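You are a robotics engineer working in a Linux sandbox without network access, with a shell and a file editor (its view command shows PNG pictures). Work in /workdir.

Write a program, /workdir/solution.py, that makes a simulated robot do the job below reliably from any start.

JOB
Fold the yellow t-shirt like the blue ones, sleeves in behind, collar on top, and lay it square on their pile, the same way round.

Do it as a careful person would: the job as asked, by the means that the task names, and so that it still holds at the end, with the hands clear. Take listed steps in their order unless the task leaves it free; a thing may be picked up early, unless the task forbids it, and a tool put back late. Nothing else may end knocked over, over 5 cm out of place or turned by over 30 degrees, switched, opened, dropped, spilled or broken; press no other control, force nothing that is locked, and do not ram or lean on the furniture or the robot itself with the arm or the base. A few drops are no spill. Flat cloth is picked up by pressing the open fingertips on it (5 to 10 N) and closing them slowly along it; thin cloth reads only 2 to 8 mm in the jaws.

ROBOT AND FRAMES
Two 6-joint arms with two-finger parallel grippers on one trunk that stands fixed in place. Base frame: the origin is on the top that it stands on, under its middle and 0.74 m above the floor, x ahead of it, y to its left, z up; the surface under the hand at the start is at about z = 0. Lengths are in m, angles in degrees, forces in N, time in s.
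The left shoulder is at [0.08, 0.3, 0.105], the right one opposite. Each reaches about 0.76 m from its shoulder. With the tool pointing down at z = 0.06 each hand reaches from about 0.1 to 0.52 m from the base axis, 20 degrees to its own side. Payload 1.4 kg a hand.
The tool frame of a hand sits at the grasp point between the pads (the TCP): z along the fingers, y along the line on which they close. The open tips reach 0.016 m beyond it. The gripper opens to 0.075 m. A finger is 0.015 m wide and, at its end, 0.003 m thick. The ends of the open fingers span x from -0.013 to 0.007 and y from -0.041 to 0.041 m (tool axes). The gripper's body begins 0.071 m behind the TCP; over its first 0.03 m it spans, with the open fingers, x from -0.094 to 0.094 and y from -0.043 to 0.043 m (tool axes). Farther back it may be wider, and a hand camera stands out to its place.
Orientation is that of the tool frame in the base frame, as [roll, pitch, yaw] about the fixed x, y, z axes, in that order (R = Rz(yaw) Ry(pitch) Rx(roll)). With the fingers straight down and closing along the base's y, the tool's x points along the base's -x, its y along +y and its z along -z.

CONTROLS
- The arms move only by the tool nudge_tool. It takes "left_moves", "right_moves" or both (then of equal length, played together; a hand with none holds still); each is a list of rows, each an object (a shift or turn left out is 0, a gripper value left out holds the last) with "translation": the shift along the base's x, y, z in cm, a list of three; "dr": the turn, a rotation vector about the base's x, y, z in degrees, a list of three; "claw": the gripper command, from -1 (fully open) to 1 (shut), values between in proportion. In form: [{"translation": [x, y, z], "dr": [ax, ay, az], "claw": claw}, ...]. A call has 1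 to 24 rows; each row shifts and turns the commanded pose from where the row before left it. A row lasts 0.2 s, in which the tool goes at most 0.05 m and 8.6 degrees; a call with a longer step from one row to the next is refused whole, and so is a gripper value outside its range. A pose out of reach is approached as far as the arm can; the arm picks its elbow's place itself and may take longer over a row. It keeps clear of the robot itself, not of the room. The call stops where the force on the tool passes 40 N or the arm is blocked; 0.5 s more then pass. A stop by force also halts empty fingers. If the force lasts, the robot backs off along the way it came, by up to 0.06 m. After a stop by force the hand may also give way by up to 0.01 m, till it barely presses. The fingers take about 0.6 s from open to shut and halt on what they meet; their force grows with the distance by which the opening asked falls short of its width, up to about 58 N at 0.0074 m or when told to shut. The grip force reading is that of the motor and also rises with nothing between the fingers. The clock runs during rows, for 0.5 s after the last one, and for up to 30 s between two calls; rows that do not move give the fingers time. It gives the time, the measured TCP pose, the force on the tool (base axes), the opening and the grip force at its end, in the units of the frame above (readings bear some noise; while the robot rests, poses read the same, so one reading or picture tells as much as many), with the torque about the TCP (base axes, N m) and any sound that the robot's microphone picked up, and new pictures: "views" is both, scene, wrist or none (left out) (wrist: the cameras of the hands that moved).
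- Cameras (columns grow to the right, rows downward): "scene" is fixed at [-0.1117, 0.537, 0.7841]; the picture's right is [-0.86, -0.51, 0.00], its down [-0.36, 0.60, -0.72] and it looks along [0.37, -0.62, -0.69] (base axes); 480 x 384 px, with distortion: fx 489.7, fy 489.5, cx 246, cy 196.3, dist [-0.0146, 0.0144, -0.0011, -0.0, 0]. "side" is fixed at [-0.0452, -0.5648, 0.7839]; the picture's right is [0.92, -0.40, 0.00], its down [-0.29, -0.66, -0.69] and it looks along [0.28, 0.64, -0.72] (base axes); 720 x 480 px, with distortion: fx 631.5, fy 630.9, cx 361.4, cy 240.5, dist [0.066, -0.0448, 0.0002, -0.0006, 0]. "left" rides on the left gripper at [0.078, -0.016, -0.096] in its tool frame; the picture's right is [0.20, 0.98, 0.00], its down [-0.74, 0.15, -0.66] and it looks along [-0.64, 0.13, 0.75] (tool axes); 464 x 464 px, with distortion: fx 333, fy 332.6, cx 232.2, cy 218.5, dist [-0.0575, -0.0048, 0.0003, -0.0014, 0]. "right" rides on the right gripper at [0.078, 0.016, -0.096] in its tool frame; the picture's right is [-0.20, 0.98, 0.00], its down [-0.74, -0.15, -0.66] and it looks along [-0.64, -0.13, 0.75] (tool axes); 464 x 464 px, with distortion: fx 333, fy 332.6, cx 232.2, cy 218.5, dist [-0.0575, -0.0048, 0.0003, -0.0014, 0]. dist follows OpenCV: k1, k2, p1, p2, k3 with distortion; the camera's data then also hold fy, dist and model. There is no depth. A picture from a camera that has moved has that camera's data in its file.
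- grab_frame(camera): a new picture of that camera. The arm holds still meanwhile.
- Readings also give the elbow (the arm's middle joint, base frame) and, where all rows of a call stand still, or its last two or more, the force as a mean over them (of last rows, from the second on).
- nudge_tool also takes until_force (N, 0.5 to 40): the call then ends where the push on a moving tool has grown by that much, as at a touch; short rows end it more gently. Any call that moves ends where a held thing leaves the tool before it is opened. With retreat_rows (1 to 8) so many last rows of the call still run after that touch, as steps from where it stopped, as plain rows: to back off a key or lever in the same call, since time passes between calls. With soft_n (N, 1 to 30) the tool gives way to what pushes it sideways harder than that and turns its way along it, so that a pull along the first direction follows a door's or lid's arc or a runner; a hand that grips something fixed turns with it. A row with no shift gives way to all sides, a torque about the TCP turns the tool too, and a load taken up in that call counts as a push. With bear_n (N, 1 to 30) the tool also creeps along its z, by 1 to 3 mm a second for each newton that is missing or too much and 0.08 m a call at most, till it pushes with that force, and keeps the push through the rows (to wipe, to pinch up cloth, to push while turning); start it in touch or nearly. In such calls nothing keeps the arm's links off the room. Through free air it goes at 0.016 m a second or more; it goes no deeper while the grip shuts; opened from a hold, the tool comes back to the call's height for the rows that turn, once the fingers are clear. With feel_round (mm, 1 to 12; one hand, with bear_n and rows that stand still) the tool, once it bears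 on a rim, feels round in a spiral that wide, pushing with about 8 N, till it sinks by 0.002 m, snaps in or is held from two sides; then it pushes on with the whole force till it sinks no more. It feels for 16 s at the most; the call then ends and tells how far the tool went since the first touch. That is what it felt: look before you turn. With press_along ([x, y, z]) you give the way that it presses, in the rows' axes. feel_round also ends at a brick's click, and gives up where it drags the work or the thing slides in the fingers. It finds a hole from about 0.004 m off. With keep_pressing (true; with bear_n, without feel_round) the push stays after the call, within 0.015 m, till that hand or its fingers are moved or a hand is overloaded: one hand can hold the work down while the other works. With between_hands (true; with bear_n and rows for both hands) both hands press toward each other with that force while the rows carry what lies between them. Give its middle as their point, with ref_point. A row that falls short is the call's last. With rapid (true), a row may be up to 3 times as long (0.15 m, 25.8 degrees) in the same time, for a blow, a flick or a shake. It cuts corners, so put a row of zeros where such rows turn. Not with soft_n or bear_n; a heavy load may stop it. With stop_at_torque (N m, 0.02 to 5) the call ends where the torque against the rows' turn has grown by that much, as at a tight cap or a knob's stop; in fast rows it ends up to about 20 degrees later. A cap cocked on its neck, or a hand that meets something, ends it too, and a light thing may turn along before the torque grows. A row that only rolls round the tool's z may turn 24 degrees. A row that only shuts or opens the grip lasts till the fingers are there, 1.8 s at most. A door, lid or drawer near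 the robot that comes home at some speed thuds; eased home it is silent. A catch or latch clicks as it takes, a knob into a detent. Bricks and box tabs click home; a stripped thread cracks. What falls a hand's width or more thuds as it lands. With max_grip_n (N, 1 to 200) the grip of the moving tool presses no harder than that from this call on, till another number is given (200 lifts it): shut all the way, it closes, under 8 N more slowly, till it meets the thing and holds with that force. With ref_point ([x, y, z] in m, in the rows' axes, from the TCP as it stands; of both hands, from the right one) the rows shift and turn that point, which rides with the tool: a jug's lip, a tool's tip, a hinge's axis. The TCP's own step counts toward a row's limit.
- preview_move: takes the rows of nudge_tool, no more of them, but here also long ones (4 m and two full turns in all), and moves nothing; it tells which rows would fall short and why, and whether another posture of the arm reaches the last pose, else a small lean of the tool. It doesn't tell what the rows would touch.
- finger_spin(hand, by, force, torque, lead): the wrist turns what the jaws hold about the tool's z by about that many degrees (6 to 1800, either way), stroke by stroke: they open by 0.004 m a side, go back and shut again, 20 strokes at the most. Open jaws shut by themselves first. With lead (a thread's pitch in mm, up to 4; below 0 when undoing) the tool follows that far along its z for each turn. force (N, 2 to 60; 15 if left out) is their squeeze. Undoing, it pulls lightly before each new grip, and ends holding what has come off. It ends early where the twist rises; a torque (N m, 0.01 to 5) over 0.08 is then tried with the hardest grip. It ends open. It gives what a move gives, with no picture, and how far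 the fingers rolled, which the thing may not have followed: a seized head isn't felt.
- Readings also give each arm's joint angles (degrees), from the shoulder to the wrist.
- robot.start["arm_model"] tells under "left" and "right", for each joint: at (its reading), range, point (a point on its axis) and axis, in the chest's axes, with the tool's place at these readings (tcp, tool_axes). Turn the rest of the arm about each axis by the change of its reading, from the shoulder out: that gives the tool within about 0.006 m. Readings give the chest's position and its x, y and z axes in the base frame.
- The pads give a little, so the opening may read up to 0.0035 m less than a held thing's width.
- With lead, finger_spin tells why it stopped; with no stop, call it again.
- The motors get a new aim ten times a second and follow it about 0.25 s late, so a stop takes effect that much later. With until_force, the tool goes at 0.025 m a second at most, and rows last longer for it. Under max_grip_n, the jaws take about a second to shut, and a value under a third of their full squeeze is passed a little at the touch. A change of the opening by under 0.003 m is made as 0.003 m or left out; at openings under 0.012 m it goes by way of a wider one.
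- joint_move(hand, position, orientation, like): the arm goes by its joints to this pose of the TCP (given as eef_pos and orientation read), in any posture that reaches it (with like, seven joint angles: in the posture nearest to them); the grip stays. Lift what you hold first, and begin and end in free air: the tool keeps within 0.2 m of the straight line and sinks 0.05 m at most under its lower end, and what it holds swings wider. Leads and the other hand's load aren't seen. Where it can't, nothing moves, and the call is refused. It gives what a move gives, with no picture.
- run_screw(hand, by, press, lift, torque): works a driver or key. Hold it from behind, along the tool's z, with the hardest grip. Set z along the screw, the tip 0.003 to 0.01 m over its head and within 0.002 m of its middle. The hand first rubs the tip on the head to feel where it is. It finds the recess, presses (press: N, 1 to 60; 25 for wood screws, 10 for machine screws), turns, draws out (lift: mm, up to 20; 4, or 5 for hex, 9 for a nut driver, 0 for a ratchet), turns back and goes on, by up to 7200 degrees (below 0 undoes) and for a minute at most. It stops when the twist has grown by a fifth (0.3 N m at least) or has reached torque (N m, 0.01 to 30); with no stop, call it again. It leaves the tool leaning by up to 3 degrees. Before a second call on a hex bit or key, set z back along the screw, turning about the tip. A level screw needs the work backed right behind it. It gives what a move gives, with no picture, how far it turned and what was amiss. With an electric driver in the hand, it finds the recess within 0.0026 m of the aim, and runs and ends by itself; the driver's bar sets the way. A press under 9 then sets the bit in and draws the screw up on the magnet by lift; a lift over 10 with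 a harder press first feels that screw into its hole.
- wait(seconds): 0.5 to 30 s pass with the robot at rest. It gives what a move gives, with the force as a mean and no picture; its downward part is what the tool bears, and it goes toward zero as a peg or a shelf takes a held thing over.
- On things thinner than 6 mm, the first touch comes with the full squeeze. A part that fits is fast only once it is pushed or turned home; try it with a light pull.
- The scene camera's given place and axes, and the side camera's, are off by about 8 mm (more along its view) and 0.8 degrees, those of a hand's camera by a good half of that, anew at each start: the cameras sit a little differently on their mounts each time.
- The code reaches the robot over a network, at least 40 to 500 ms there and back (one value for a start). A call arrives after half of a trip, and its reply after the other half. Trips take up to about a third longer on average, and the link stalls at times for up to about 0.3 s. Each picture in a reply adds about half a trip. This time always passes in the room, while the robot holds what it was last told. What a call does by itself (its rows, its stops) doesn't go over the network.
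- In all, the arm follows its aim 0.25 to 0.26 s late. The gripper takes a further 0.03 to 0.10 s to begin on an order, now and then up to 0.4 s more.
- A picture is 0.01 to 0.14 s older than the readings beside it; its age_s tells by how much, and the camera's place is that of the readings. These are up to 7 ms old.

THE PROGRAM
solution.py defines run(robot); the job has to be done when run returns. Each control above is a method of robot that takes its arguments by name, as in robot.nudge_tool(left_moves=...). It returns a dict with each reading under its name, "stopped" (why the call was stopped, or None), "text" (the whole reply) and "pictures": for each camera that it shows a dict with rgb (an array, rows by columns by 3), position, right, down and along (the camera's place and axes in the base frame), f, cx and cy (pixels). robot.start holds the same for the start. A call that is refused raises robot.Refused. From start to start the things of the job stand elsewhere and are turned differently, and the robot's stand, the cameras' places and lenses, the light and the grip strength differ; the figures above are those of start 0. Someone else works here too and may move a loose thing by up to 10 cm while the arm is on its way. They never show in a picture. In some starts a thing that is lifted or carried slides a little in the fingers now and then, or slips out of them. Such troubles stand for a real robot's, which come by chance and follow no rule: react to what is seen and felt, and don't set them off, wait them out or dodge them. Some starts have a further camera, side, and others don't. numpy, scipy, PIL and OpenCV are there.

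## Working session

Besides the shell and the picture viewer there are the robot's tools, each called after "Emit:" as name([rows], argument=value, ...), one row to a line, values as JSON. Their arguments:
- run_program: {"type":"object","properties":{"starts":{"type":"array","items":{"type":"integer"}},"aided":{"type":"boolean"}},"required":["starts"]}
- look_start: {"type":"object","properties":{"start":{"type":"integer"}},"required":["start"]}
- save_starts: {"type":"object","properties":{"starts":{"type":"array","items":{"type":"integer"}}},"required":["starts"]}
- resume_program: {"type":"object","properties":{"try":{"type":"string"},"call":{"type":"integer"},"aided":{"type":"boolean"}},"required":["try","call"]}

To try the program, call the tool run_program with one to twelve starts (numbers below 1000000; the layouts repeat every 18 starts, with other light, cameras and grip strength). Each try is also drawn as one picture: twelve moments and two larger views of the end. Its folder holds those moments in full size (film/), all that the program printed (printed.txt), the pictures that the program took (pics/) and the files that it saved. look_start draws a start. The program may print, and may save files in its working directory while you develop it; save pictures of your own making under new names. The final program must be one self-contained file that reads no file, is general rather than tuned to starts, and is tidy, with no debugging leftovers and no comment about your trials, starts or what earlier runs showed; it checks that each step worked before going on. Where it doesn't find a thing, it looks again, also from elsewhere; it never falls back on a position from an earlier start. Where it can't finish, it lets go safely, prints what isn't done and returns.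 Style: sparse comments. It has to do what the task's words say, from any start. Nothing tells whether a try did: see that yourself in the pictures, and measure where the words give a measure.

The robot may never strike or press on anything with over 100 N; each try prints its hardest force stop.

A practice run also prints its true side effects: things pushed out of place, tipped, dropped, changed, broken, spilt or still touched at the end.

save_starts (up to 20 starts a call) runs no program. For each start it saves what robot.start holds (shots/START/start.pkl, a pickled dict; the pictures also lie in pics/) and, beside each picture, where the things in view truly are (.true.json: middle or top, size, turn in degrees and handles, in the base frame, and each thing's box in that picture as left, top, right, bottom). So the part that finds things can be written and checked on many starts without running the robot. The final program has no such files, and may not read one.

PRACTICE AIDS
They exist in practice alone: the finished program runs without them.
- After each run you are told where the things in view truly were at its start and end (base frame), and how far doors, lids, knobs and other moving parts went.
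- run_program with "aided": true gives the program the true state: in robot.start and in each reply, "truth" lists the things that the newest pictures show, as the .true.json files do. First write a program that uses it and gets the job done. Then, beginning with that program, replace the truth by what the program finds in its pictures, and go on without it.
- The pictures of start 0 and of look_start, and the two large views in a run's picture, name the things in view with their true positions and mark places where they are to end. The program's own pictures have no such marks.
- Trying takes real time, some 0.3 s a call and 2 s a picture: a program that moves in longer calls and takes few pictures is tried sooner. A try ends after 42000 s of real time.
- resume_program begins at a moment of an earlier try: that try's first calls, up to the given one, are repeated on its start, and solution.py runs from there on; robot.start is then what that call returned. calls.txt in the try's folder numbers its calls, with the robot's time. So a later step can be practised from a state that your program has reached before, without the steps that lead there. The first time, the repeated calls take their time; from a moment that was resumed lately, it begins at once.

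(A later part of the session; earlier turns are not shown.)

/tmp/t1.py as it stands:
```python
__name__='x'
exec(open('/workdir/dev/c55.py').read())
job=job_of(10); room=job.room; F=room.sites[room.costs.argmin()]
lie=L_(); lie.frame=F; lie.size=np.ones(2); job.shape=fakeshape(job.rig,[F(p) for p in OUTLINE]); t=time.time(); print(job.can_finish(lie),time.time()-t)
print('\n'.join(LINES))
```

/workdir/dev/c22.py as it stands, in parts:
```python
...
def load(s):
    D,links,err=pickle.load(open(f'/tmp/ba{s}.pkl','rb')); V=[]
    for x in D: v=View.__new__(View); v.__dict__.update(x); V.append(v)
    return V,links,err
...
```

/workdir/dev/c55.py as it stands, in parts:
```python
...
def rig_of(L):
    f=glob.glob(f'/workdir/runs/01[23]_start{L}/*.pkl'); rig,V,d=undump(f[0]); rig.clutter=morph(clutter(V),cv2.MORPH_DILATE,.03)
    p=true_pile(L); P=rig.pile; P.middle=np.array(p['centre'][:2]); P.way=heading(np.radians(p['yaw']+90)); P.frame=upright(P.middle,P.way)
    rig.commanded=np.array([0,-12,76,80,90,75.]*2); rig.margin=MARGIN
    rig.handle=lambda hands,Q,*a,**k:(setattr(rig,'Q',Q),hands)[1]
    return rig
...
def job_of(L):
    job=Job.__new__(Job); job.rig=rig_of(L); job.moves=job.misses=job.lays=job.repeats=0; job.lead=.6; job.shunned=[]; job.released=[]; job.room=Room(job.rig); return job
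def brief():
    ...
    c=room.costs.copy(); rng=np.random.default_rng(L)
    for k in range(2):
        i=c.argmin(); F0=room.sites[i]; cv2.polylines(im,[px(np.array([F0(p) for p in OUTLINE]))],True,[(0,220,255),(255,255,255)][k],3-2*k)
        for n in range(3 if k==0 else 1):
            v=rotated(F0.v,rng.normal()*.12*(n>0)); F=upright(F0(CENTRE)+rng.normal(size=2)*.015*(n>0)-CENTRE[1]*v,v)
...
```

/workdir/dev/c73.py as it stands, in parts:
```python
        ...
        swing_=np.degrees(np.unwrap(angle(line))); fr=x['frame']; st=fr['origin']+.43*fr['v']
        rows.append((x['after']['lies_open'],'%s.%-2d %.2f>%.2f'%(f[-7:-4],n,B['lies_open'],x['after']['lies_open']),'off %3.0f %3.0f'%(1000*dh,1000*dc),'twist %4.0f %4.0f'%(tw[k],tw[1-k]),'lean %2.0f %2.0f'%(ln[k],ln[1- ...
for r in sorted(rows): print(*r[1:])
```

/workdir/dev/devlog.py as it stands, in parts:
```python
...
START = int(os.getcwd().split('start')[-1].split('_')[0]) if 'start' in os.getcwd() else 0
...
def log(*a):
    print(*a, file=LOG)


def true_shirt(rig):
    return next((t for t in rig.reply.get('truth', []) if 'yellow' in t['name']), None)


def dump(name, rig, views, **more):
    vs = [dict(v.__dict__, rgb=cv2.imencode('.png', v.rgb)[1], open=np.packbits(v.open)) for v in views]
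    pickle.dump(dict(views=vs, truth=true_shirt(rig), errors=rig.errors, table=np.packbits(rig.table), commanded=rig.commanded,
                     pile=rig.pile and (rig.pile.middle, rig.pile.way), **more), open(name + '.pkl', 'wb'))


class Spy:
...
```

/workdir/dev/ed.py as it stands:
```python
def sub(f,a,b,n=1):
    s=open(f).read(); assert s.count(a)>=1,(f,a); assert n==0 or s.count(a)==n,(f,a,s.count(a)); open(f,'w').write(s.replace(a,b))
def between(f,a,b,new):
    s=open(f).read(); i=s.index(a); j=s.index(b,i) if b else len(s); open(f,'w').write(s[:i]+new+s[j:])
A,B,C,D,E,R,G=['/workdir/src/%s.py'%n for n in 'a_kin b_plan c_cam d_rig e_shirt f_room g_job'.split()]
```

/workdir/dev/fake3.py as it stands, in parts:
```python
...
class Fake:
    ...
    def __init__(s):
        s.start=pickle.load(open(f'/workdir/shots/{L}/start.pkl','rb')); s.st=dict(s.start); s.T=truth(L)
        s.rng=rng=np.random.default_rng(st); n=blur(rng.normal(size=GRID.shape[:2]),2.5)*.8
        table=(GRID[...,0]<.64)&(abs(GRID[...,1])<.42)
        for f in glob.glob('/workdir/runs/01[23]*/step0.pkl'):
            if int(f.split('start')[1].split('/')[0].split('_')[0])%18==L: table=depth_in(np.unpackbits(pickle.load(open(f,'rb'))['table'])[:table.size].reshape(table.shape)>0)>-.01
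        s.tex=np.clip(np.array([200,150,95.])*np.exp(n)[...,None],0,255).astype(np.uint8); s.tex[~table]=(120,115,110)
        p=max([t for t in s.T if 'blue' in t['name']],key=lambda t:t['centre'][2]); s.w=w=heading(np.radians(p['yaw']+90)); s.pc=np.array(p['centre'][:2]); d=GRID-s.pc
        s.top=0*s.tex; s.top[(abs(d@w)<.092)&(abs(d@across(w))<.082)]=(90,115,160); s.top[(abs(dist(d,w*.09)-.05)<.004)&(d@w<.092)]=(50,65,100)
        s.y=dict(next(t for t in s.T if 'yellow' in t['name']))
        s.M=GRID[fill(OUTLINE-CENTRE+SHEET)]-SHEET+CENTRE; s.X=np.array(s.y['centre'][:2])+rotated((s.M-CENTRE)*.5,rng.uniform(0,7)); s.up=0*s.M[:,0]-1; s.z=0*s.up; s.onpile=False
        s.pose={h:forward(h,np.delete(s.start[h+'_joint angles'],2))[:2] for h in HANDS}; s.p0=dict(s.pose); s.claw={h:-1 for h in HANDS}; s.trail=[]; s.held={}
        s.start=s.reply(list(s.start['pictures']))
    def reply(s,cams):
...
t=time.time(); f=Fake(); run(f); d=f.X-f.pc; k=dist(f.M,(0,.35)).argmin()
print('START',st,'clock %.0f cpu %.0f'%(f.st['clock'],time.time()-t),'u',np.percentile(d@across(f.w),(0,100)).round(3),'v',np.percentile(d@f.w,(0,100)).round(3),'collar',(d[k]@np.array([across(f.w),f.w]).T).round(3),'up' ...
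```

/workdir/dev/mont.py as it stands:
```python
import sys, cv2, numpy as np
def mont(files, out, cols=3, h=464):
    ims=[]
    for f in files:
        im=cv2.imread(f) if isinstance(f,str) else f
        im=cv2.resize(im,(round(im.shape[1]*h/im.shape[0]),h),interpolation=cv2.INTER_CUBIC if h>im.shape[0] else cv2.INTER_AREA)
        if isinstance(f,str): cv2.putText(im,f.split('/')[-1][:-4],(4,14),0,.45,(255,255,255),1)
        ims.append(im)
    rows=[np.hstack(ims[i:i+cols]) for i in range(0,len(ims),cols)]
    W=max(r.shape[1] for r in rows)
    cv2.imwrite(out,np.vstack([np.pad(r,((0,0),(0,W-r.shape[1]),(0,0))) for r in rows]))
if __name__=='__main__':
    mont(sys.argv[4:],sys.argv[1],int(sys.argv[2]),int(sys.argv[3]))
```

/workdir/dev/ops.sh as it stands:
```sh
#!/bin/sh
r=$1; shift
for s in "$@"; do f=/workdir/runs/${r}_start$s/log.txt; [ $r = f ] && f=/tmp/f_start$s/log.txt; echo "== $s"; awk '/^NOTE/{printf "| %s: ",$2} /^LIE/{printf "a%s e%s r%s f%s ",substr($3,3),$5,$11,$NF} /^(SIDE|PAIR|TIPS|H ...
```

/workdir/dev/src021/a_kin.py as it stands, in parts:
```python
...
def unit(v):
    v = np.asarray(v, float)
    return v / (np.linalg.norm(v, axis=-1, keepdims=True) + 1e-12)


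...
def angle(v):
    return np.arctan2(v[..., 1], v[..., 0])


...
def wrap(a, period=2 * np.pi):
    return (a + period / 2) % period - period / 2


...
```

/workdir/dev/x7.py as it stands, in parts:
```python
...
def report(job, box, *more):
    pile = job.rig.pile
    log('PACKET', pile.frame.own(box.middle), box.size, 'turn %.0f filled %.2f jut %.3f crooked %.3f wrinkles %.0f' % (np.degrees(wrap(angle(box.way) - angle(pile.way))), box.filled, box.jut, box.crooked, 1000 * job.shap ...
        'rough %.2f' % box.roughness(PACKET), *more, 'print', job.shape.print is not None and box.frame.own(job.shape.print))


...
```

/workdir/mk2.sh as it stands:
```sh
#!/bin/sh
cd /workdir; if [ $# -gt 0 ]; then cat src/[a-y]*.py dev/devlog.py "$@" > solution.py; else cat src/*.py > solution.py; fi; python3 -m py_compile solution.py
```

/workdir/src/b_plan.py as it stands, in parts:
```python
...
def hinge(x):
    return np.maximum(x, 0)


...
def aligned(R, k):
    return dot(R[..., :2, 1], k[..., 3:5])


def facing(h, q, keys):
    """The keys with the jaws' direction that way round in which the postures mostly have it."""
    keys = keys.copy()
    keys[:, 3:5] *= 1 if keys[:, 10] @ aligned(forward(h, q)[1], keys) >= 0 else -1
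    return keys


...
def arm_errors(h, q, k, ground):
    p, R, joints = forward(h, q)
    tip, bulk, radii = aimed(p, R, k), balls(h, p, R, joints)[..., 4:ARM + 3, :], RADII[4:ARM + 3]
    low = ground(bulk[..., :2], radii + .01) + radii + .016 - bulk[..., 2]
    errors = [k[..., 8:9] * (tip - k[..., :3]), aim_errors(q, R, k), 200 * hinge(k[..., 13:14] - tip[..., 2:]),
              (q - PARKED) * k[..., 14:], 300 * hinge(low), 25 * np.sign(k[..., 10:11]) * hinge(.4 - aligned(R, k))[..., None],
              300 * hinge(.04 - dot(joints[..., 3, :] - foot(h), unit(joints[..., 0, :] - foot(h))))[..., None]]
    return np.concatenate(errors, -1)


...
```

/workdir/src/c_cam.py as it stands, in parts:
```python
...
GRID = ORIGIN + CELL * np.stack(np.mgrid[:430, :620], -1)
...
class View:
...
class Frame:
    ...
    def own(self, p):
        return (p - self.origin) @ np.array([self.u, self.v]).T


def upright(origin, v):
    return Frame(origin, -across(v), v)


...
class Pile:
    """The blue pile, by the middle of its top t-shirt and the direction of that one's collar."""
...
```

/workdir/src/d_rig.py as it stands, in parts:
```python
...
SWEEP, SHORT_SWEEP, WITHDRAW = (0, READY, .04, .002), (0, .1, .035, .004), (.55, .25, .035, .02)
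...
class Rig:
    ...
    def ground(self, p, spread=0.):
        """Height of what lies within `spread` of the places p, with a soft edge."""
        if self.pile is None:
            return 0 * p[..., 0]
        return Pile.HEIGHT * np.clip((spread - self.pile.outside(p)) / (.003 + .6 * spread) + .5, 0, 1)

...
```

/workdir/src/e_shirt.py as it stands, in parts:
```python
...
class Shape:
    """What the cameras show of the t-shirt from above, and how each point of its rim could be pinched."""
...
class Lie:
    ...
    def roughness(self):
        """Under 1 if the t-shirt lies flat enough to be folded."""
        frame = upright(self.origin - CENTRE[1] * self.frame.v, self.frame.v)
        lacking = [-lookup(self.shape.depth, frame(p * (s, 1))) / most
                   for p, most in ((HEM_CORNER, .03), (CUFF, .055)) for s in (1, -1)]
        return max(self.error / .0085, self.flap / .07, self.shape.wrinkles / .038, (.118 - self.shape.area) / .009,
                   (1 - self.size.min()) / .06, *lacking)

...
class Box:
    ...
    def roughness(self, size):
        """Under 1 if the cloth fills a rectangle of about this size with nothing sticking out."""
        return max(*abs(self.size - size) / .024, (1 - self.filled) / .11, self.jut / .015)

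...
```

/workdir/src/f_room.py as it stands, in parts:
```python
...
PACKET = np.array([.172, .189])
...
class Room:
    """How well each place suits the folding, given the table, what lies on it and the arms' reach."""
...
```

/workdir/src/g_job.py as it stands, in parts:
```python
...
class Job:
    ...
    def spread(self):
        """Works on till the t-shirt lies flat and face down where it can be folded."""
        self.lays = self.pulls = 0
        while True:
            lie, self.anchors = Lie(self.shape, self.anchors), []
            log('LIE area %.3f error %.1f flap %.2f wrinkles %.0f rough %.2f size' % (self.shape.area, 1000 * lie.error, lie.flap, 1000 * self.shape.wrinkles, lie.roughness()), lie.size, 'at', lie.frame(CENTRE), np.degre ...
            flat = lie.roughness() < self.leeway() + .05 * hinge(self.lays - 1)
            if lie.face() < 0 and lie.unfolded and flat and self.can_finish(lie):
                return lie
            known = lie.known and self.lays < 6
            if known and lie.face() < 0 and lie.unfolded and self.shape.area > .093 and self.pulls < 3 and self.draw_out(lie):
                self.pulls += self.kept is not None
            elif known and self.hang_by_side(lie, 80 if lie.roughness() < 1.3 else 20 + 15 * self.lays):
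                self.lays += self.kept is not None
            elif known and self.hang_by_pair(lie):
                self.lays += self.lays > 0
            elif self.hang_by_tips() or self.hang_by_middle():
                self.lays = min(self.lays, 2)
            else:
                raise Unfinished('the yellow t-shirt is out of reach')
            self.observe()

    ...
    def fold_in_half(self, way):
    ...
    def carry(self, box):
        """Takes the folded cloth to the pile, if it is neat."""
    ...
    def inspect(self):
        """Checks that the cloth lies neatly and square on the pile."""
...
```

```bash
cd /workdir; export OMP_NUM_THREADS=1 OPENBLAS_NUM_THREADS=1; cat > /tmp/e1.py <<'EOF'
exec(open('/workdir/dev/ed.py').read())
sub(B,"25 * np.sign(k[..., 10:11]) * hinge(.4 - aligned(R, k))[..., None],","25 * hinge(.4 * abs(way) - way * aligned(R, k))[..., None],")
sub(B,"    low = ground(bulk[..., :2], radii + .01) + radii + .016 - bulk[..., 2]\n","    low, way = ground(bulk[..., :2], radii + .01) + radii + .016 - bulk[..., 2], np.sign(k[..., 10])\n")
sub(B,'''    """The keys with the jaws' direction that way round in which the postures mostly have it."""''','''    """The keys, with the sign of the weight on the jaws' direction telling which way round the postures have them."""''')
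sub(B,"    keys[:, 3:5] *= 1 if keys[:, 10] @","    keys[:, 10] *= 1 if keys[:, 10] @")
EOF
python3 /tmp/e1.py; python3 /tmp/t1.py | cut -c1-250
```

```text
True 16.83167576789856
LANDING {1: np.float64(57.25732245231603), -1: np.float64(62.55356186981429)}
FOLDING COST 29.962865494804706 41.37386736130409
plan {'left': (array([ 0.116, -0.102]), 2.0), 'right': (array([ 0.186, -0.392]), 40.0)} cost 7 faults [0.01 0.01 0.   0.01 0.36 0.2  0.02 0.02] at 0 OK
plan {'left': (array([0.364, 0.042]), -122.0), 'right': (array([ 0.58 , -0.164]), -159.0)} cost 19 faults [0.01 0.01 0.   0.04 0.54 0.23 0.01 0.12] at 18 OK
HALVING -0.21 cost 28
plan {'left': (array([0.19 , 0.183]), -60.0), 'right': (array([0.08, 0.12]), -60.0)} cost 537 faults [0.07 0.47 0.27 0.11 0.72 0.24 0.59 0.83] at 26 OK
plan {'left': (array([ 0.372, -0.132]), 120.0), 'right': (array([ 0.262, -0.195]), 120.0)} cost 64 faults [0.02 0.02 0.03 0.02 0.65 0.25 0.08 0.1 ] at 18 OK
plan {'left': (array([0.295, 0.001]), -60.0), 'right': (array([ 0.185, -0.062]), -60.0)} cost 45 faults [0.01 0.03 0.07 0.03 0.57 0.26 0.23 0.03] at 9 OK
```

```bash
cd /workdir; export OMP_NUM_THREADS=1 OPENBLAS_NUM_THREADS=1; sed -i 's/for n in range(3 if k==0 else 1)/for n in range(int(os.environ.get("N",1)) if k==0 else 1)/; s/for k in range(2):/for k in range(int(os.environ.get("K",2))):/' dev/c55.py; (K=1 timeout 560 python3 dev/c55.py 0 1 2 3 4 5 6 7 8 > /tmp/a.txt 2>&1 &) ; K=1 timeout 560 python3 dev/c55.py 9 10 11 12 13 14 15 16 17 > /tmp/b.txt 2>&1; while pgrep -f c55.py >/dev/null; do sleep 3; done; cat /tmp/a.txt /tmp/b.txt | grep -v offsets | sed -E 's/(\([0-9]+)\.[0-9]+/\1/g' | cut -c1-150 | paste - -
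```

```text
L 0 {1: (30), -1: (19)} 22s	   0 [0.305 0.015]   90 132/117 ok 7 10 |0.00/99 241 129 16s
L 1 {1: (36), -1: (41)} 5s	   0 [0.335 0.18 ]   60 37/27 ok 18 6 |-0.21/24 235 71 55 17s
L 2 {1: (26), -1: (26)} 5s	   0 [ 0.305 -0.195]  -60 81/60 ok 9 10 |-0.21/32 234 96 110 19s
L 3 {1: (24), -1: (47)} 4s	   0 [ 0.305 -0.195]  -60 73/45 ok 10 11 |-0.21/28 198 130 107 31s
L 4 {1: (29), -1: (33)} 5s	   0 [0.305 0.195]   60 60/44 ok 11 9 |-0.21/25 187 71 109 26s
L 5 {1: (23), -1: (43)} 5s	   0 [0.32  0.195]   60 44/29 ok 13 8 |-0.21/21 139 71 54 22s
L 6 {1: (20), -1: (97)} 6s	   0 [0.32  0.195]   60 42/24 ok 13 8 |-0.21/22 126 65 49 26s
L 7 {1: (43), -1: (24)} 6s	   0 [ 0.32 -0.09]  120 66/55 ok 4 15 |0.11/34 231 60 48 21s
L 8 {1: (28), -1: (36)} 6s	   0 [0.305 0.21 ]   60 64/41 ok 10 9 |-0.21/30 215 136 75 33s
L 9 {1: (19), -1: (130)} 22s	   0 [0.32 0.21]   60 42/27 ok 12 9 |-0.25/25 134 61 73 15s
L 10 {1: (57), -1: (62)} 4s	   0 [ 0.335 -0.195]  -60 41/30 ok 7 19 |-0.21/28 537 64 45 18s
L 11 {1: (23), -1: (34)} 5s	   0 [0.32  0.195]   60 83/65 FAIL  0s
L 12 {1: (34), -1: (31)} 4s	   0 [ 0.26  -0.105]  120 82/66 ok 4 51 |0.14/34 287 75 86 19s
L 13 {1: (212), -1: (43)} 4s	   0 [ 0.35 -0.15] -135 54/42 FAIL 8 353!l1.1 4s
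L 14 {1: (1818), -1: (37)} 5s	   0 [0.26  0.015] -135 51/40 ok 21 5 |0.00/13 723 67 15s
L 15 {1: (44), -1: (23)} 5s	   0 [ 0.305 -0.09 ]  120 67/55 ok 4 22 |0.11/33 182 61 46 23s
L 16 {1: (55), -1: (29)} 4s	   0 [0.29  0.015]  150 47/26 ok 38 47 |0.00/11 302 51 18s
L 17 {1: (43), -1: (32)} 4s	   0 [ 0.26  -0.015]  135 55/37 ok 8 68 |0.00/14 251 69 20s
```

```bash
cd /workdir; cat > dev/at.py <<'EOF'
"""call number of step n"""
import sys,re
def call_of(run,s,n):
    d=f'/workdir/runs/{run}_start{s}'; L=open(d+'/log.txt').read().split('\nNOTE %d '%n)[0]; t=float(re.findall(r' t=(\S+)',L)[-1])
    C=[l.split() for l in open(d+'/calls.txt') if l[:1].isdigit()]; return min(C,key=lambda c:abs(float(c[1])-t))[0]
if __name__=='__main__':
    for a in sys.argv[2:]:
        s,n=a.split(':'); print(a,'call',call_of(sys.argv[1],s,int(n)))
EOF
cat > dev/common.py <<'EOF'


def report(job, box, *more):
    pile = job.rig.pile
    log('PACKET', pile.frame.own(box.middle), box.size, 'turn %.0f filled %.2f jut %.3f crooked %.3f wrinkles %.0f' % (np.degrees(wrap(angle(box.way) - angle(pile.way))), box.filled, box.jut, box.crooked, 1000 * job.shape.wrinkles),
        'rough %.2f' % box.roughness(PACKET), *more, 'print', job.shape.print is not None and box.frame.own(job.shape.print))


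def note(job, views, shape):
    job.count = getattr(job, 'count', -1) + 1
    t = true_shirt(job.rig)
    log('NOTE', job.count, 'views', len(views), 'hidden', shape.hidden.sum(), 'cpu %.0f' % time.process_time(), t and (t['lies_open'], t['top_z']))
    dump('step%d' % job.count, job.rig, views, anchors=job.anchors, released=job.released, centre=shape.middle, clutter=np.packbits(job.rig.clutter), all=job.rig.reply.get('truth'),
         grasps=job.grasps and {h: (g.edge, g.inward) for h, g in job.grasps.items()})


def restored(robot, run, n, height=None):
    def views_of(d):
        V = []
        for x in d['views']:
            v = View.__new__(View); v.__dict__.update(x); v.rgb = cv2.imdecode(x['rgb'], 1); v.open = np.unpackbits(x['open'])[:v.rgb[..., 0].size].reshape(v.rgb.shape[:2]); V.append(v)
        return V
    folder = '/workdir/runs/%s_start%d/' % (run, START)
    d = pickle.load(open(folder + 'step%d.pkl' % n, 'rb'))
    job = Job(Spy(robot)); rig = job.rig; V = views_of(d)
    log('resumed off by', abs(rig.commanded - d['commanded']).max())
    rig.errors, rig.commanded = d['errors'], d['commanded']
    rig.table, rig.clutter = (np.unpackbits(d[k])[:GRID[..., 0].size].reshape(GRID.shape[:2]) > 0 for k in ('table', 'clutter'))
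    rig.pile = Pile.__new__(Pile); rig.pile.middle, rig.pile.way = d['pile'][:2]; rig.pile.frame = upright(*d['pile'][:2])
    rig.marks = [np.concatenate(part) for part in zip(*map(landmarks, V[:2] + views_of(pickle.load(open(folder + 'step0.pkl', 'rb')))[:4]))]
    job.room, job.released, job.anchors = Room(rig), d['released'], d['anchors']
    job.shape = Shape(rig, V, height); job.place = job.shape.middle
    note(job, V, job.shape)
    return job


def guarded(f, *a):
    try:
        f(*a)
        print('done')
    except (Unfinished, Untidy) as why:
        print(why)
    except Exception:
        import traceback
        log(traceback.format_exc())
        print(traceback.format_exc()[-300:])
EOF
cat > dev/x8.py <<'EOF'


STRICT = 1.6
VARIANT = dict(half=SHORT_SWEEP, wider=.01, drag=.03, span=.02, lift=.09)


def experiment(robot):
    job = restored(robot, '021', 6, .014)
    t = true_shirt(job.rig)
    job.carry(job.fold_in_half(unit(np.array(t['neck'][:2]) - job.place)))
    job.inspect()


def run(robot):
    guarded(experiment, robot)
EOF
./mk2.sh dev/common.py dev/x8.py; python3 dev/at.py 021 277:6 262:3 262:4 282:3 282:4 260:5 253:5 274:12; dev/ops.sh 021 277 | cut -c1-900
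```

```text
277:6 call 51
262:3 call 34
262:4 call 42
282:3 call 32
282:4 call 41
260:5 call 47
253:5 call 50
274:12 call 107
== 277
| 0: a027 e23.5 r10.11 f0 | 1: a051 e13.4 r7.50 f0 TIPS span0.411 | 2: a070 e6.5 r5.38 f0 SIDE | 3: a114 e5.5 r1.00 f-1 FOLD | 4: (plans 6) FOLD | 5: BOX 0.157 0.373 filled 1.00 jut 0.007 crooked 0.008 wrinkles 56 rough 0.38 TOW | 6: (plans 3) BOX 0.161 0.367 filled 1.00 jut 0.011 crooked 0.011 wrinkles 58 rough 0.48 HALF | 7: (plans 2) PACKET  0.294 -0.159 0.173 0.184 turn 172 filled 0.99 jut 0.010 crooked 0.014 wrinkles 25 rough 0.69 print -0.009  0.042 CARRY | 8: PACKET -0.028  0.005 0.139 0.179 turn -2 filled 0.97 jut 0.012 crooked 0.009 wrinkles 105 rough 1.35 mis 1.97 print -0.006  0.034 UNTIDY the folded t-shirt does not lie neatly on the pile | 9: a027 e23.9 r10.14 f1 | 10: a033 e20.1 r9.41 f0 TIPS | 11: a040 e17.3 r8.65 f0 TIPS span0.422 | 12: a063 e10.1 r6.08 f0 SIDE | 13: a098 e8.2 r2.60 f1 SIDE | 14: a111 e7.9 r1.00 f-1 FOLD | 15: (plans 6) FOLD | 16: BOX 0.15  0.364 filled 0
```

Emit:
resume_program(try="021_start277", call=51, aided=true)

```text
start 277: the program ran to its end; ended at 444 s after 17 calls; force stops 0; side effects: none; picture: runs/022_start277/film.png
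truly, at the start (base frame, m): yellow t-shirt middle [0.216, -0.072, 0.028], its own corners (two of the hem, then the upper outer ends) [[0.171, -0.022, 0.002], [0.238, -0.016, 0.002], [0.292, -0.035, 0.001], [0.201, -0.1, 0.001]], the middle of its top edge [0.288, -0.068, 0.02], 23% lying open; folded blue t-shirt middle [0.487, 0.101, 0.03], turned -148.0 degrees; folded blue t-shirt middle [0.493, 0.101, 0.01], turned -151.0 degrees
truly, at the end (base frame, m): yellow t-shirt middle [0.472, 0.067, 0.054], its own corners (two of the hem, then the upper outer ends) [[0.56, 0.033, 0.048], [0.469, -0.042, 0.012], [0.478, 0.074, 0.046], [0.476, 0.035, 0.048]], the middle of its top edge [0.537, 0.013, 0.049], 26% lying open; folded blue t-shirt middle [0.487, 0.101, 0.03], turned -148.0 degrees; folded blue t-shirt middle [0.493, 0.101, 0.01], turned -151.0 degrees
the folded t-shirt does not lie neatly on the pile
```

```bash
cd /workdir; export OMP_NUM_THREADS=1 OPENBLAS_NUM_THREADS=1; cut -c1-230 runs/022_start277/log.txt; ls runs/022_start277/pics | grep png | tr '\n' ' '; cat dev/c46.py
```

```text
resumed off by 0.7152897424098086
LANDING {1: np.float64(43.38034238528827), -1: np.float64(24.521062157653134)}
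NOTE 0 views 4 hidden 0 cpu 34 (0.53, 0.031)
BOX [0.161 0.367] filled 1.00 jut 0.011 crooked 0.011 wrinkles 58 rough 0.48
HALVING 0.00 cost 48
plan {'left': (array([0.057, 0.112]), -64.0), 'right': (array([0.171, 0.166]), -64.0)} cost 469 faults [0.16 0.08 0.09 0.44 0.62 0.42 0.39 0.67] at 4 OK
plan {'left': (array([ 0.324, -0.153]), 116.0), 'right': (array([ 0.215, -0.217]), 116.0)} cost 54 faults [0.04 0.02 0.03 0.04 0.52 0.29 0.09 0.09] at 18 OK
  2388 + 73s t=336.6 n=23 l [ 0.334 -0.148  0.054] F[ 1  0 -1] op 0.0447 0 r [ 0.199 -0.211  0.053] F[1 2 2] op 0.0451 0 
  2461 + 61s t=340.8 n=13 l [ 0.328 -0.148  0.035] F[-1  0 -1] op 0.0032 53 r [ 0.199 -0.202  0.039] F[ 0 -1 -2] op 0.0031 53 
  2522 +110s t=347.1 n=24 l [0.203 0.112 0.042] F[ 2 -2  0] op 0.0032 53 r [0.061 0.077 0.049] F[ 1 -4  0] op 0.0031 53 
  2631 + 62s t=350.3 n=9 l [0.187 0.15  0.131] F[ 1 -1 -1] op 0.0335 0 r [0.042 0.11  0.132] F[ 1  2 -1] op 0.0340 0 
HALF
  2694 + 23s t=356.3 n=16 l [0.196 0.073 0.383] F[ 1  0 -1] op 0.0750 0 r [ 0.107 -0.046  0.384] F[-1  1 -1] op 0.0750 0 
  2719 + 12s t=360.2 n=7 l [0.066 0.042 0.407] F[ 0 -1 -2] op 0.0750 0 r [ 0.198 -0.023  0.381] F[-2  0 -4] op 0.0750 0 
PILE score 0.55  moved [ 0.002 -0.001] turn 0
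NOTE 1 views 4 hidden 0 cpu 71 (0.27, 0.041)
PACKET [ 0.294 -0.131] [0.174 0.171] turn 174 filled 1.00 jut 0.011 crooked 0.010 wrinkles 61 rough 0.76 print [-0.012  0.022]
  2733 + 18s t=366.0 n=10 l [0.193 0.146 0.443] F[ 0 -1  1] op 0.0750 0 r [ 0.373 -0.103  0.376] F[-2  1 -2] op 0.0750 0 
  2752 + 10s t=369.7 n=7 l [0.279 0.183 0.432] F[ 0 -2 -3] op 0.0750 0 r [ 0.323 -0.148  0.413] F[1 0 2] op 0.0750 0 
PILE score 0.65  moved [-0.003 -0.001] turn 0
CARRY
plan {'left': (array([0.063, 0.105]), -63.0), 'right': (array([0.175, 0.163]), -63.0)} cost 568 faults [0.3  0.09 0.07 0.54 0.86 0.53 1.11 0.43] at 0 NO
plan {'left': (array([0.175, 0.163]), -63.0), 'right': (array([0.063, 0.105]), -63.0)} cost 477 faults [0.08 0.16 0.52 0.07 0.71 0.59 2.84 0.76] at 35 NO
plan {'left': (array([0.066, 0.106]), -63.0), 'right': (array([0.173, 0.161]), -63.0)} cost 505 faults [0.25 0.08 0.12 0.65 0.68 0.39 0.57 0.72] at 4 OK
  2823 + 90s t=405.9 n=24 l [0.114 0.061 0.166] F[1 1 1] op 0.0545 0 r [0.306 0.017 0.213] F[-5 -5 -5] op 0.0554 0 
  2913 + 17s t=409.6 n=11 l [0.065 0.09  0.044] F[-2 -2  2] op 0.0545 0 r [0.189 0.152 0.059] F[0 1 3] op 0.0554 0 
  2930 +138s t=413.6 n=13 l [0.07  0.089 0.034] F[ 1  1 -2] op 0.0066 43 r [0.186 0.142 0.042] F[-4 -3 -1] op 0.0064 36 
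  3067 +239s t=419.8 n=24 l [0.195 0.085 0.235] F[ 0 -2  0] op 0.0064 42 r [0.296 0.04  0.245] F[-5 -4 -6] op 0.0064 36 
  3307 +228s t=426.1 n=24 l [0.469 0.218 0.197] F[-6  0 -2] op 0.0062 40 r [0.379 0.147 0.214] F[6 7 3] op 0.0062 34 
  3535 +113s t=429.9 n=12 l [0.559 0.079 0.074] F[-11   6  -2] op 0.0062 41 r [0.473 0.006 0.1  ] F[2 1 2] op 0.0062 34 
  3648 + 77s t=433.1 n=9 l [0.592 0.051 0.171] F[ 8 -4  3] op 0.0286 0 r [ 0.475 -0.031  0.179] F[4 1 0] op 0.0281 0 
  3726 + 15s t=439.9 n=24 l [0.375 0.256 0.373] F[ 2 -1  2] op 0.0750 0 r [ 0.379 -0.102  0.369] F[ 0  1 -2] op 0.0746 0 
  3741 +  6s t=443.7 n=7 l [0.414 0.183 0.363] F[-1  2 -2] op 0.0750 0 r [ 0.323 -0.148  0.414] F[1 1 2] op 0.0746 0 
PILE score 0.15  moved [-0.002 -0.007] turn 0
NOTE 2 views 4 hidden 0 cpu 137 (0.26, 0.082)
PACKET [0.027 0.024] [0.166 0.168] turn 6 filled 0.97 jut 0.014 crooked 0.006 wrinkles 31 rough 0.95 mis 1.36 print [-0.01   0.021]
076_left.png 076_right.png 077_left.png 077_right.png 077_scene.png 078_left.png 078_right.png 078_scene.png 079_left.png 079_right.png 079_scene.png 080_left.png 080_right.png 080_scene.png 081_left.png 081_right.png 082_left.png 082_right.png 083_left.png 083_right.png 084_left.png 084_right.png 086_left.png 086_right.png 086_scene.png 087_left.png 087_right.png 087_scene.png 088_left.png 088_right.png 088_scene.png 089_left.png 089_right.png 089_scene.png 090_left.png 090_right.png 090_scene.png 091_left.png 091_right.png 091_scene.png 092_left.png 092_right.png 092_scene.png 093_left.png 093_right.png 094_left.png 094_right.png """before / after pairs in the packet's own way; after at height z with true pile"""
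exec(open('/workdir/dev/use.py').read())
import re
run=sys.argv[1]; H=int(sys.argv[2]); ims=[]; R=float(os.environ.get('R',.16))
def cut(im,o,v):
    u=-across(v); M=cv2.getAffineTransform(np.float32([px(o),px(o+R*u),px(o+R*v)]),np.float32([(H/2,H/2),(H,H/2),(H/2,0)]))
    return cv2.warpAffine(im,M,(H,H),flags=cv2.INTER_CUBIC),lambda p:tuple((np.array([(p[:2]-o)@u,-(p[:2]-o)@v])/R*H/2+H/2).round().astype(int).tolist())
for a in sys.argv[3:]:
    s,ns=a.split(':'); L=open(f'/workdir/runs/{run}_start{s}/log.txt').read().split('NOTE ')
    for n in ns.split(','):
        only=n.endswith('a'); n=int(n.rstrip('a'))
        rig,V,d=undump(f'/workdir/runs/{run}_start{s}/step{n}.pkl'); G=d['grasps']; rel=d['released']
        if not only:
            rig,V,d=undump(f'/workdir/runs/{run}_start{s}/step{n-1}.pkl'); v=list(G.values())[0][1]
            im,f=cut(show(fused(V,rig.ground(GRID)+.018)),d['centre'],v)
            for h,(e,_) in G.items(): cv2.circle(im,f(e),4,(0,0,255) if h=='left' else (255,0,0),-1)
            t=d['truth']
            if t:
                for p in t['corners']: cv2.circle(im,f(np.array(p)),3,(255,255,255),-1)
                for p in t['own_corners']: cv2.circle(im,f(np.array(p)),3,(255,0,255),1)
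                cv2.circle(im,f(np.array(t['neck'])),4,(0,200,0),-1); cv2.putText(im,'top %.3f neck z %.3f'%(t['top_z'],t['neck'][2]),(3,H-5),0,.45,(255,255,255),1)
            cv2.putText(im,'%s.%d'%(s,n-1),(3,14),0,.5,(255,255,255),1); ims.append(im)
        rig,V,d=undump(f'/workdir/runs/{run}_start{s}/step{n}.pkl'); est=rig.pile; B=sorted([x for x in d['all'] or [] if 'blue' in x['name']],key=lambda x:-x['centre'][2])
        B=B or [true_pile(int(s)%18)]
        P=upright(np.array(B[0]['centre'][:2]),heading(np.radians(B[0]['yaw']+90)))
        im,f=cut(show(fused(V,.054)),P.origin,P.v); C=np.array([(-1,-1),(1,-1),(1,1),(-1,1)])*(.0875,.0985)
        cv2.polylines(im,[np.array([f(P(c)) for c in C])],True,(255,255,255),1)
        cv2.polylines(im,[np.array([f(upright(est.middle,est.way)(c)) for c in C])],True,(255,255,0),1)
        for p,col in zip(rel,[(0,0,255),(255,0,0)]): cv2.circle(im,f(np.array(p)),4,col,-1)
        t=d['truth']; cv2.putText(im,'%s.%d'%(s,n),(3,14),0,.5,(255,255,255),1)
        if t:
            for p in t['corners']: cv2.circle(im,f(np.array(p)),3,(255,255,255),-1)
            for p in t['own_corners']: cv2.circle(im,f(np.array(p)),3,(255,0,255),1)
            cv2.circle(im,f(np.array(t['neck'])),4,(0,200,0),-1); cv2.putText(im,'top %.3f neck z %.3f'%(t['top_z'],t['neck'][2]),(3,H-5),0,.45,(255,255,255),1)
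        ims.append(im)
mont(ims,'/workdir/v/a.png',int(os.environ.get('C',6)),H)
```

```bash
cd /workdir; export OMP_NUM_THREADS=1 OPENBLAS_NUM_THREADS=1; C=2 python3 dev/c46.py 022 360 277:2; cp v/a.png /tmp/p1.png; python3 dev/mont.py /tmp/p2.png 5 288 runs/022_start277/pics/0{80,88,89,90,91}_scene.png;  python3 - <<'EOF'
import cv2,numpy as np
a,b=cv2.imread('/tmp/p1.png'),cv2.imread('/tmp/p2.png'); P='/workdir/runs/022_start277/pics/'
c=np.hstack([cv2.resize(cv2.imread(P+n+'.png'),(360,360)) for n in ('088_right','091_left','092_left')]); a=np.hstack([a,c])
w=max(a.shape[1],b.shape[1]); cv2.imwrite('/workdir/v/a.png',np.vstack([np.pad(x,((0,0),(0,w-x.shape[1]),(0,0))) for x in (a,b)]))
EOF
grep -E "^  [0-9]" runs/021_start277/log.txt | sed -n 50,70p | cut -c1-30 | tr '\n' ';'
```

```text
  4922 + 12s t=397.5 n=7 l [0.;  4935 + 13s t=401.4 n=7 l [0.;  4949 + 12s t=405.0 n=7 l [0.;  4964 + 45s t=413.9 n=24 l [0;  5009 +229s t=417.9 n=13 l [0;  5238 +292s t=424.1 n=24 l [ ;  5530 +206s t=429.3 n=19 l [0;  5736 +113s t=432.5 n=9 l [0.;  5849 + 24s t=439.0 n=24 l [0;  5874 +  5s t=440.2 n=2 l [0.;  5879 + 10s t=443.7 n=7 l [0.;  5892 + 29s t=452.8 n=24 l [0;  5921 +114s t=456.6 n=12 l [0;  6035 +161s t=463.0 n=24 l [ ;  6196 +110s t=467.9 n=17 l [0;  6306 + 63s t=471.1 n=9 l [0.;  6369 + 17s t=477.6 n=24 l [0;  6386 +  6s t=478.9 n=2 l [0.;  6392 + 11s t=482.5 n=7 l [0.;  6407 + 26s t=490.3 n=15 l [0;  6433 + 95s t=494.1 n=12 l [0;
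```

View /workdir/v/a.png

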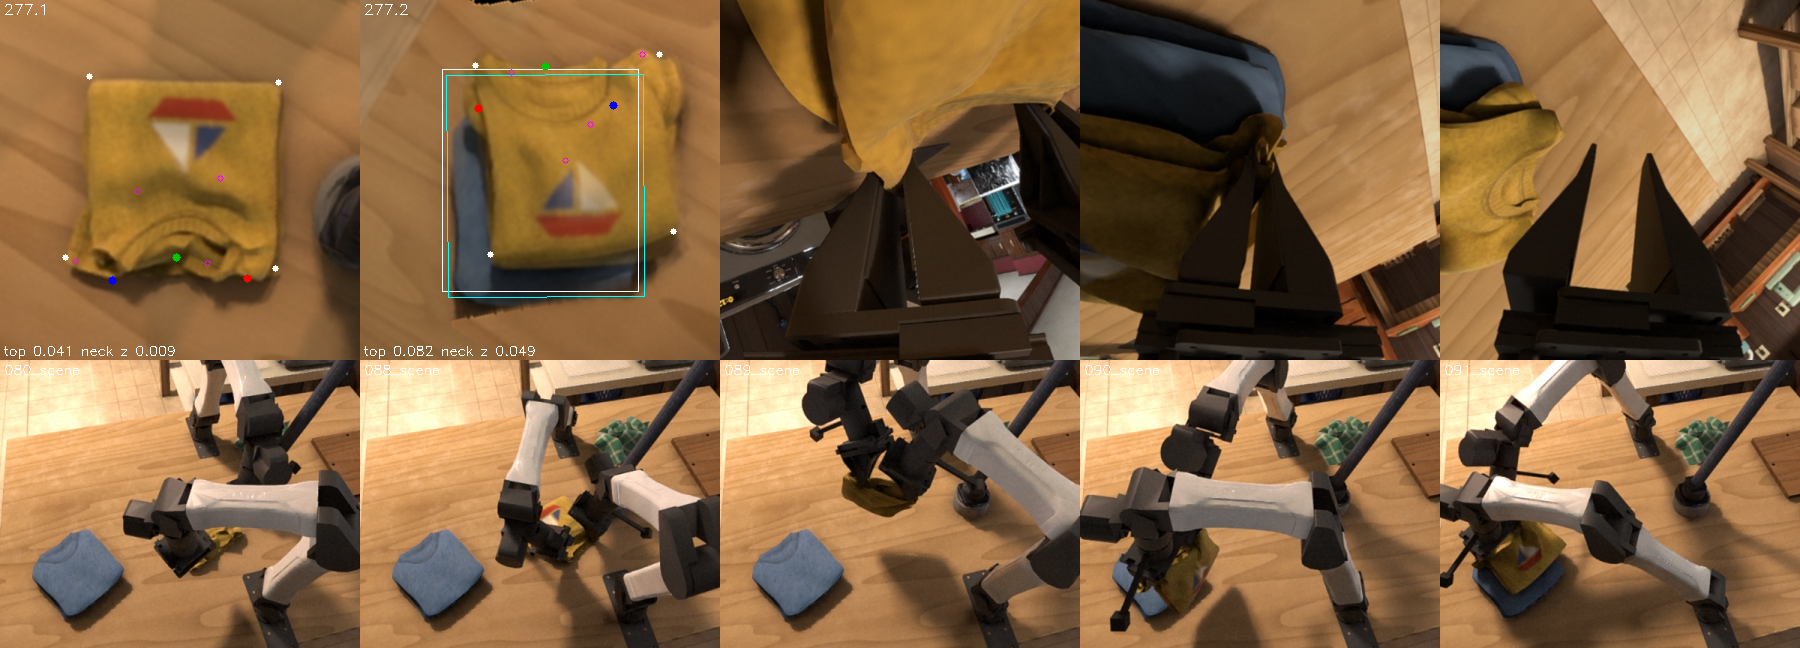

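```bash
cd /workdir; grep -h " mis " runs/021_start*/log.txt | cut -c1-130; sed -n 53,115p src/c_cam.py; sed -n '/^def register/,/^def table_top/p' src/c_cam.py; sed -n 1,13p src/c_cam.py; cat runs/022_start277/pics/091_left.json | head -c 700; ls runs/022_start277/pics | grep 091; ls runs/022_start277
```

```text
PACKET [0.001 0.007] [0.21  0.185] turn 4 filled 0.95 jut 0.012 crooked 0.028 wrinkles 34 rough 1.56 mis 1.07 print [0.005 0.036]
PACKET [-0.011 -0.002] [0.194 0.187] turn 0 filled 0.96 jut 0.012 crooked 0.025 wrinkles 29 rough 0.91 mis 1.00 print [0.008 0.034
PACKET [-0.006 -0.   ] [0.185 0.193] turn -2 filled 0.93 jut 0.010 crooked 0.037 wrinkles 33 rough 0.69 mis 0.65 print [0.009 0.05
PACKET [-0.007  0.005] [0.17  0.205] turn -5 filled 0.95 jut 0.015 crooked 0.024 wrinkles 38 rough 0.98 mis 0.81 print [0.001 0.05
PACKET [-0.004 -0.006] [0.187 0.198] turn 0 filled 0.96 jut 0.012 crooked 0.026 wrinkles 30 rough 0.78 mis 0.56 print [0.005 0.049
PACKET [-0.001 -0.008] [0.18 0.19] turn 3 filled 0.97 jut 0.013 crooked 0.025 wrinkles 57 rough 0.84 mis 0.51 print [-0.02   0.039
PACKET [-0.015 -0.003] [0.191 0.191] turn 7 filled 0.96 jut 0.011 crooked 0.029 wrinkles 33 rough 0.79 mis 1.38 print [-0.008  0.0
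PACKET [-0.028  0.005] [0.139 0.179] turn -2 filled 0.97 jut 0.012 crooked 0.009 wrinkles 105 rough 1.35 mis 1.97 print [-0.006  0
PACKET [ 0.011 -0.027] [0.143 0.176] turn -41 filled 0.74 jut 0.015 crooked 0.045 wrinkles 125 rough 2.39 mis 4.21 print False
PACKET [-0.007  0.005] [0.202 0.197] turn -5 filled 0.95 jut 0.012 crooked 0.030 wrinkles 25 rough 1.26 mis 1.24 print [0.02  0.04
PACKET [-0.004 -0.004] [0.183 0.224] turn -3 filled 0.96 jut 0.011 crooked 0.028 wrinkles 25 rough 1.48 mis 1.12 print [0.003 0.06
def backlash(h, q):
    """The shoulder falls back through its play when the arm's weight lies behind it."""
    p, _, joints = forward(h, q)
    weight = dot(np.array([1.1, .7, .9, .2]) @ (np.vstack([joints[1:4], p]) - joints[0]), unit(joints[0] - foot(h)))
    return np.array([0, -.55 * (weight < 0), 0, 0, 0, 0])


class View:
    def __init__(self, name, reply):
        picture = reply['pictures'][name]
        self.name, self.rgb = name, np.ascontiguousarray(picture['rgb'])
        self.lens = picture['f'], picture.get('fy', picture['f']), picture['cx'], picture['cy']
        self.distortion = picture.get('dist', np.zeros(5))
        u, _, v = np.linalg.svd([picture[k] for k in ('right', 'down', 'along')])
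        self.read = self.eye, self.axes = np.array(picture['position'], float), u @ v
        self.open = np.ones(self.rgb.shape[:2], np.uint8)
        if name in HANDS:
            self.joints = np.delete(reply[name + '_joint angles'], 2)
            self.backlash = backlash(name, self.joints)
            outline = (PAST_FINGERS - (232, 0)) * (SIDE[name], 1) + (232, 0)
            self.open = cv2.fillPoly(0 * self.open, [outline], 1)
        rows, columns = np.indices(self.open.shape)[:, ::4, ::4]
        sight = unit(at(np.stack([columns, rows], -1) - self.lens[2:], self.lens[0])) @ self.axes
        for h in HANDS:
            p, R, joints = forward(h, np.delete(reply[h + '_joint angles'], 2))
            first = (ARM + 8) * (h == name)
            parts, radii = balls(h, p, R, joints)[first:] - self.eye, (RADII[first:] + .02).clip(0, .05)
            hidden = (hinge(sight @ parts.T) ** 2 > dot(parts, parts) - radii ** 2).any(-1)
            self.open &= cv2.resize(1 - hidden.astype(np.uint8), self.open.shape[::-1])

    def corrected(self, own, arm=None):
        """Camera place and axes, given the errors of this view and of its arm in standard deviations."""
        eye, axes = self.read
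        if self.name not in HANDS:
            return eye + .006 * own[:3], axes @ Rot.from_rotvec(.009 * own[3:]).as_matrix()
        p0, R0, _ = forward(self.name, self.joints)
        p, R, _ = forward(self.name, self.joints + JOINT_DOUBT * arm[:6] + PLAY * own + self.backlash)
        mount = Rot.from_rotvec(.005 * arm[12:]).as_matrix()
        return p + .004 * arm[6:9] + R @ ((eye - p0) @ R0 + .003 * arm[9:12]), axes @ R0 @ mount @ R.T

    def pixels(self, P):
        X = (P - self.eye) @ self.axes.T
        x, y = np.moveaxis(X[..., :2] / np.maximum(X[..., 2:], 1e-3), -1, 0).clip(-1.5, 1.5)
        (k1, k2, p1, p2, k3), (fx, fy, cx, cy), r = self.distortion, self.lens, x * x + y * y
        g = 1 + r * (k1 + r * (k2 + r * k3))
        return (fx * (x * g + 2 * p1 * x * y + p2 * (r + 2 * x * x)) + cx,
                fy * (y * g + p1 * (r + 2 * y * y) + 2 * p2 * x * y) + cy)

    def warp(self, image, P):
        u, v = self.pixels(P)
        return cv2.remap(image, u.astype(np.float32), v.astype(np.float32), cv2.INTER_LINEAR)

    def overhead(self, z=0.):
        """The picture laid on the grid at height z, and where it shows the grid."""
        P = at(GRID, z)
        seen = (self.warp(self.open * 255, P) > 250) & (dist(P, self.eye) < 3 * self.eye[2])
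        return self.warp(self.rgb, P), seen & ((P - self.eye) @ self.axes[2] > .05)

    def rays(self, p):
        X = (at(p) - self.eye) @ self.axes.T
        return X / X[:, 2:]


def register(view, marks, arm):
    """Takes up the play of the joints by fitting a hand camera's view to the known grain of the table."""
    pair = pair_up(landmarks(view), marks)
    if pair is None:
        return
    rays = view.rays(pair[0])

    def errors(own):
        view.eye, view.axes = view.corrected(own, arm)
        return np.r_[np.arcsinh((view.rays(pair[1]) - rays)[:, :2].ravel() / .004), own]

    errors(least_squares(errors, np.zeros(6), max_nfev=15).x)


def table_top(views):


# Cameras. Every picture is mapped onto one grid on the table: rows run along x, columns along y.

CELL = .002
ORIGIN = np.array([-.1, -.62])
GRID = ORIGIN + CELL * np.stack(np.mgrid[:430, :620], -1)
TO_STAND = np.minimum(dist(GRID, 0) - .07, gap_to_bases(at(GRID)))
PAST_FINGERS = np.array([(0, 0), (464, 0), (464, 322), (337, 172), (299, 176), (286, 336), (235, 336), (215, 364),
                         (130, 360), (165, 148), (127, 135), (0, 243)])
JOINT_DOUBT = np.array([.4, .5, .5, 2.2, 2.2, 2.4])
PLAY = np.array([.3, .2, .2, .25, .25, .25])

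{"position": [0.5832, 0.171, 0.1556], "right": [0.8439, -0.4602, 0.2757], "down": [-0.4971, -0.4775, 0.7244], "along": [-0.2017, -0.7485, -0.6318], "f": 333.0, "cx": 232.2, "cy": 218.5, "fy": 332.6, "dist": [-0.0575, -0.0048, 0.0003, -0.0014, 0], "model": "radial", "age_s": 0.032}091_left.json
091_left.png
091_right.json
091_right.png
091_scene.json
091_scene.png
calls.txt
film
film.png
log.txt
pics
printed.txt
solution.py
step0.pkl
step1.pkl
step2.pkl
```

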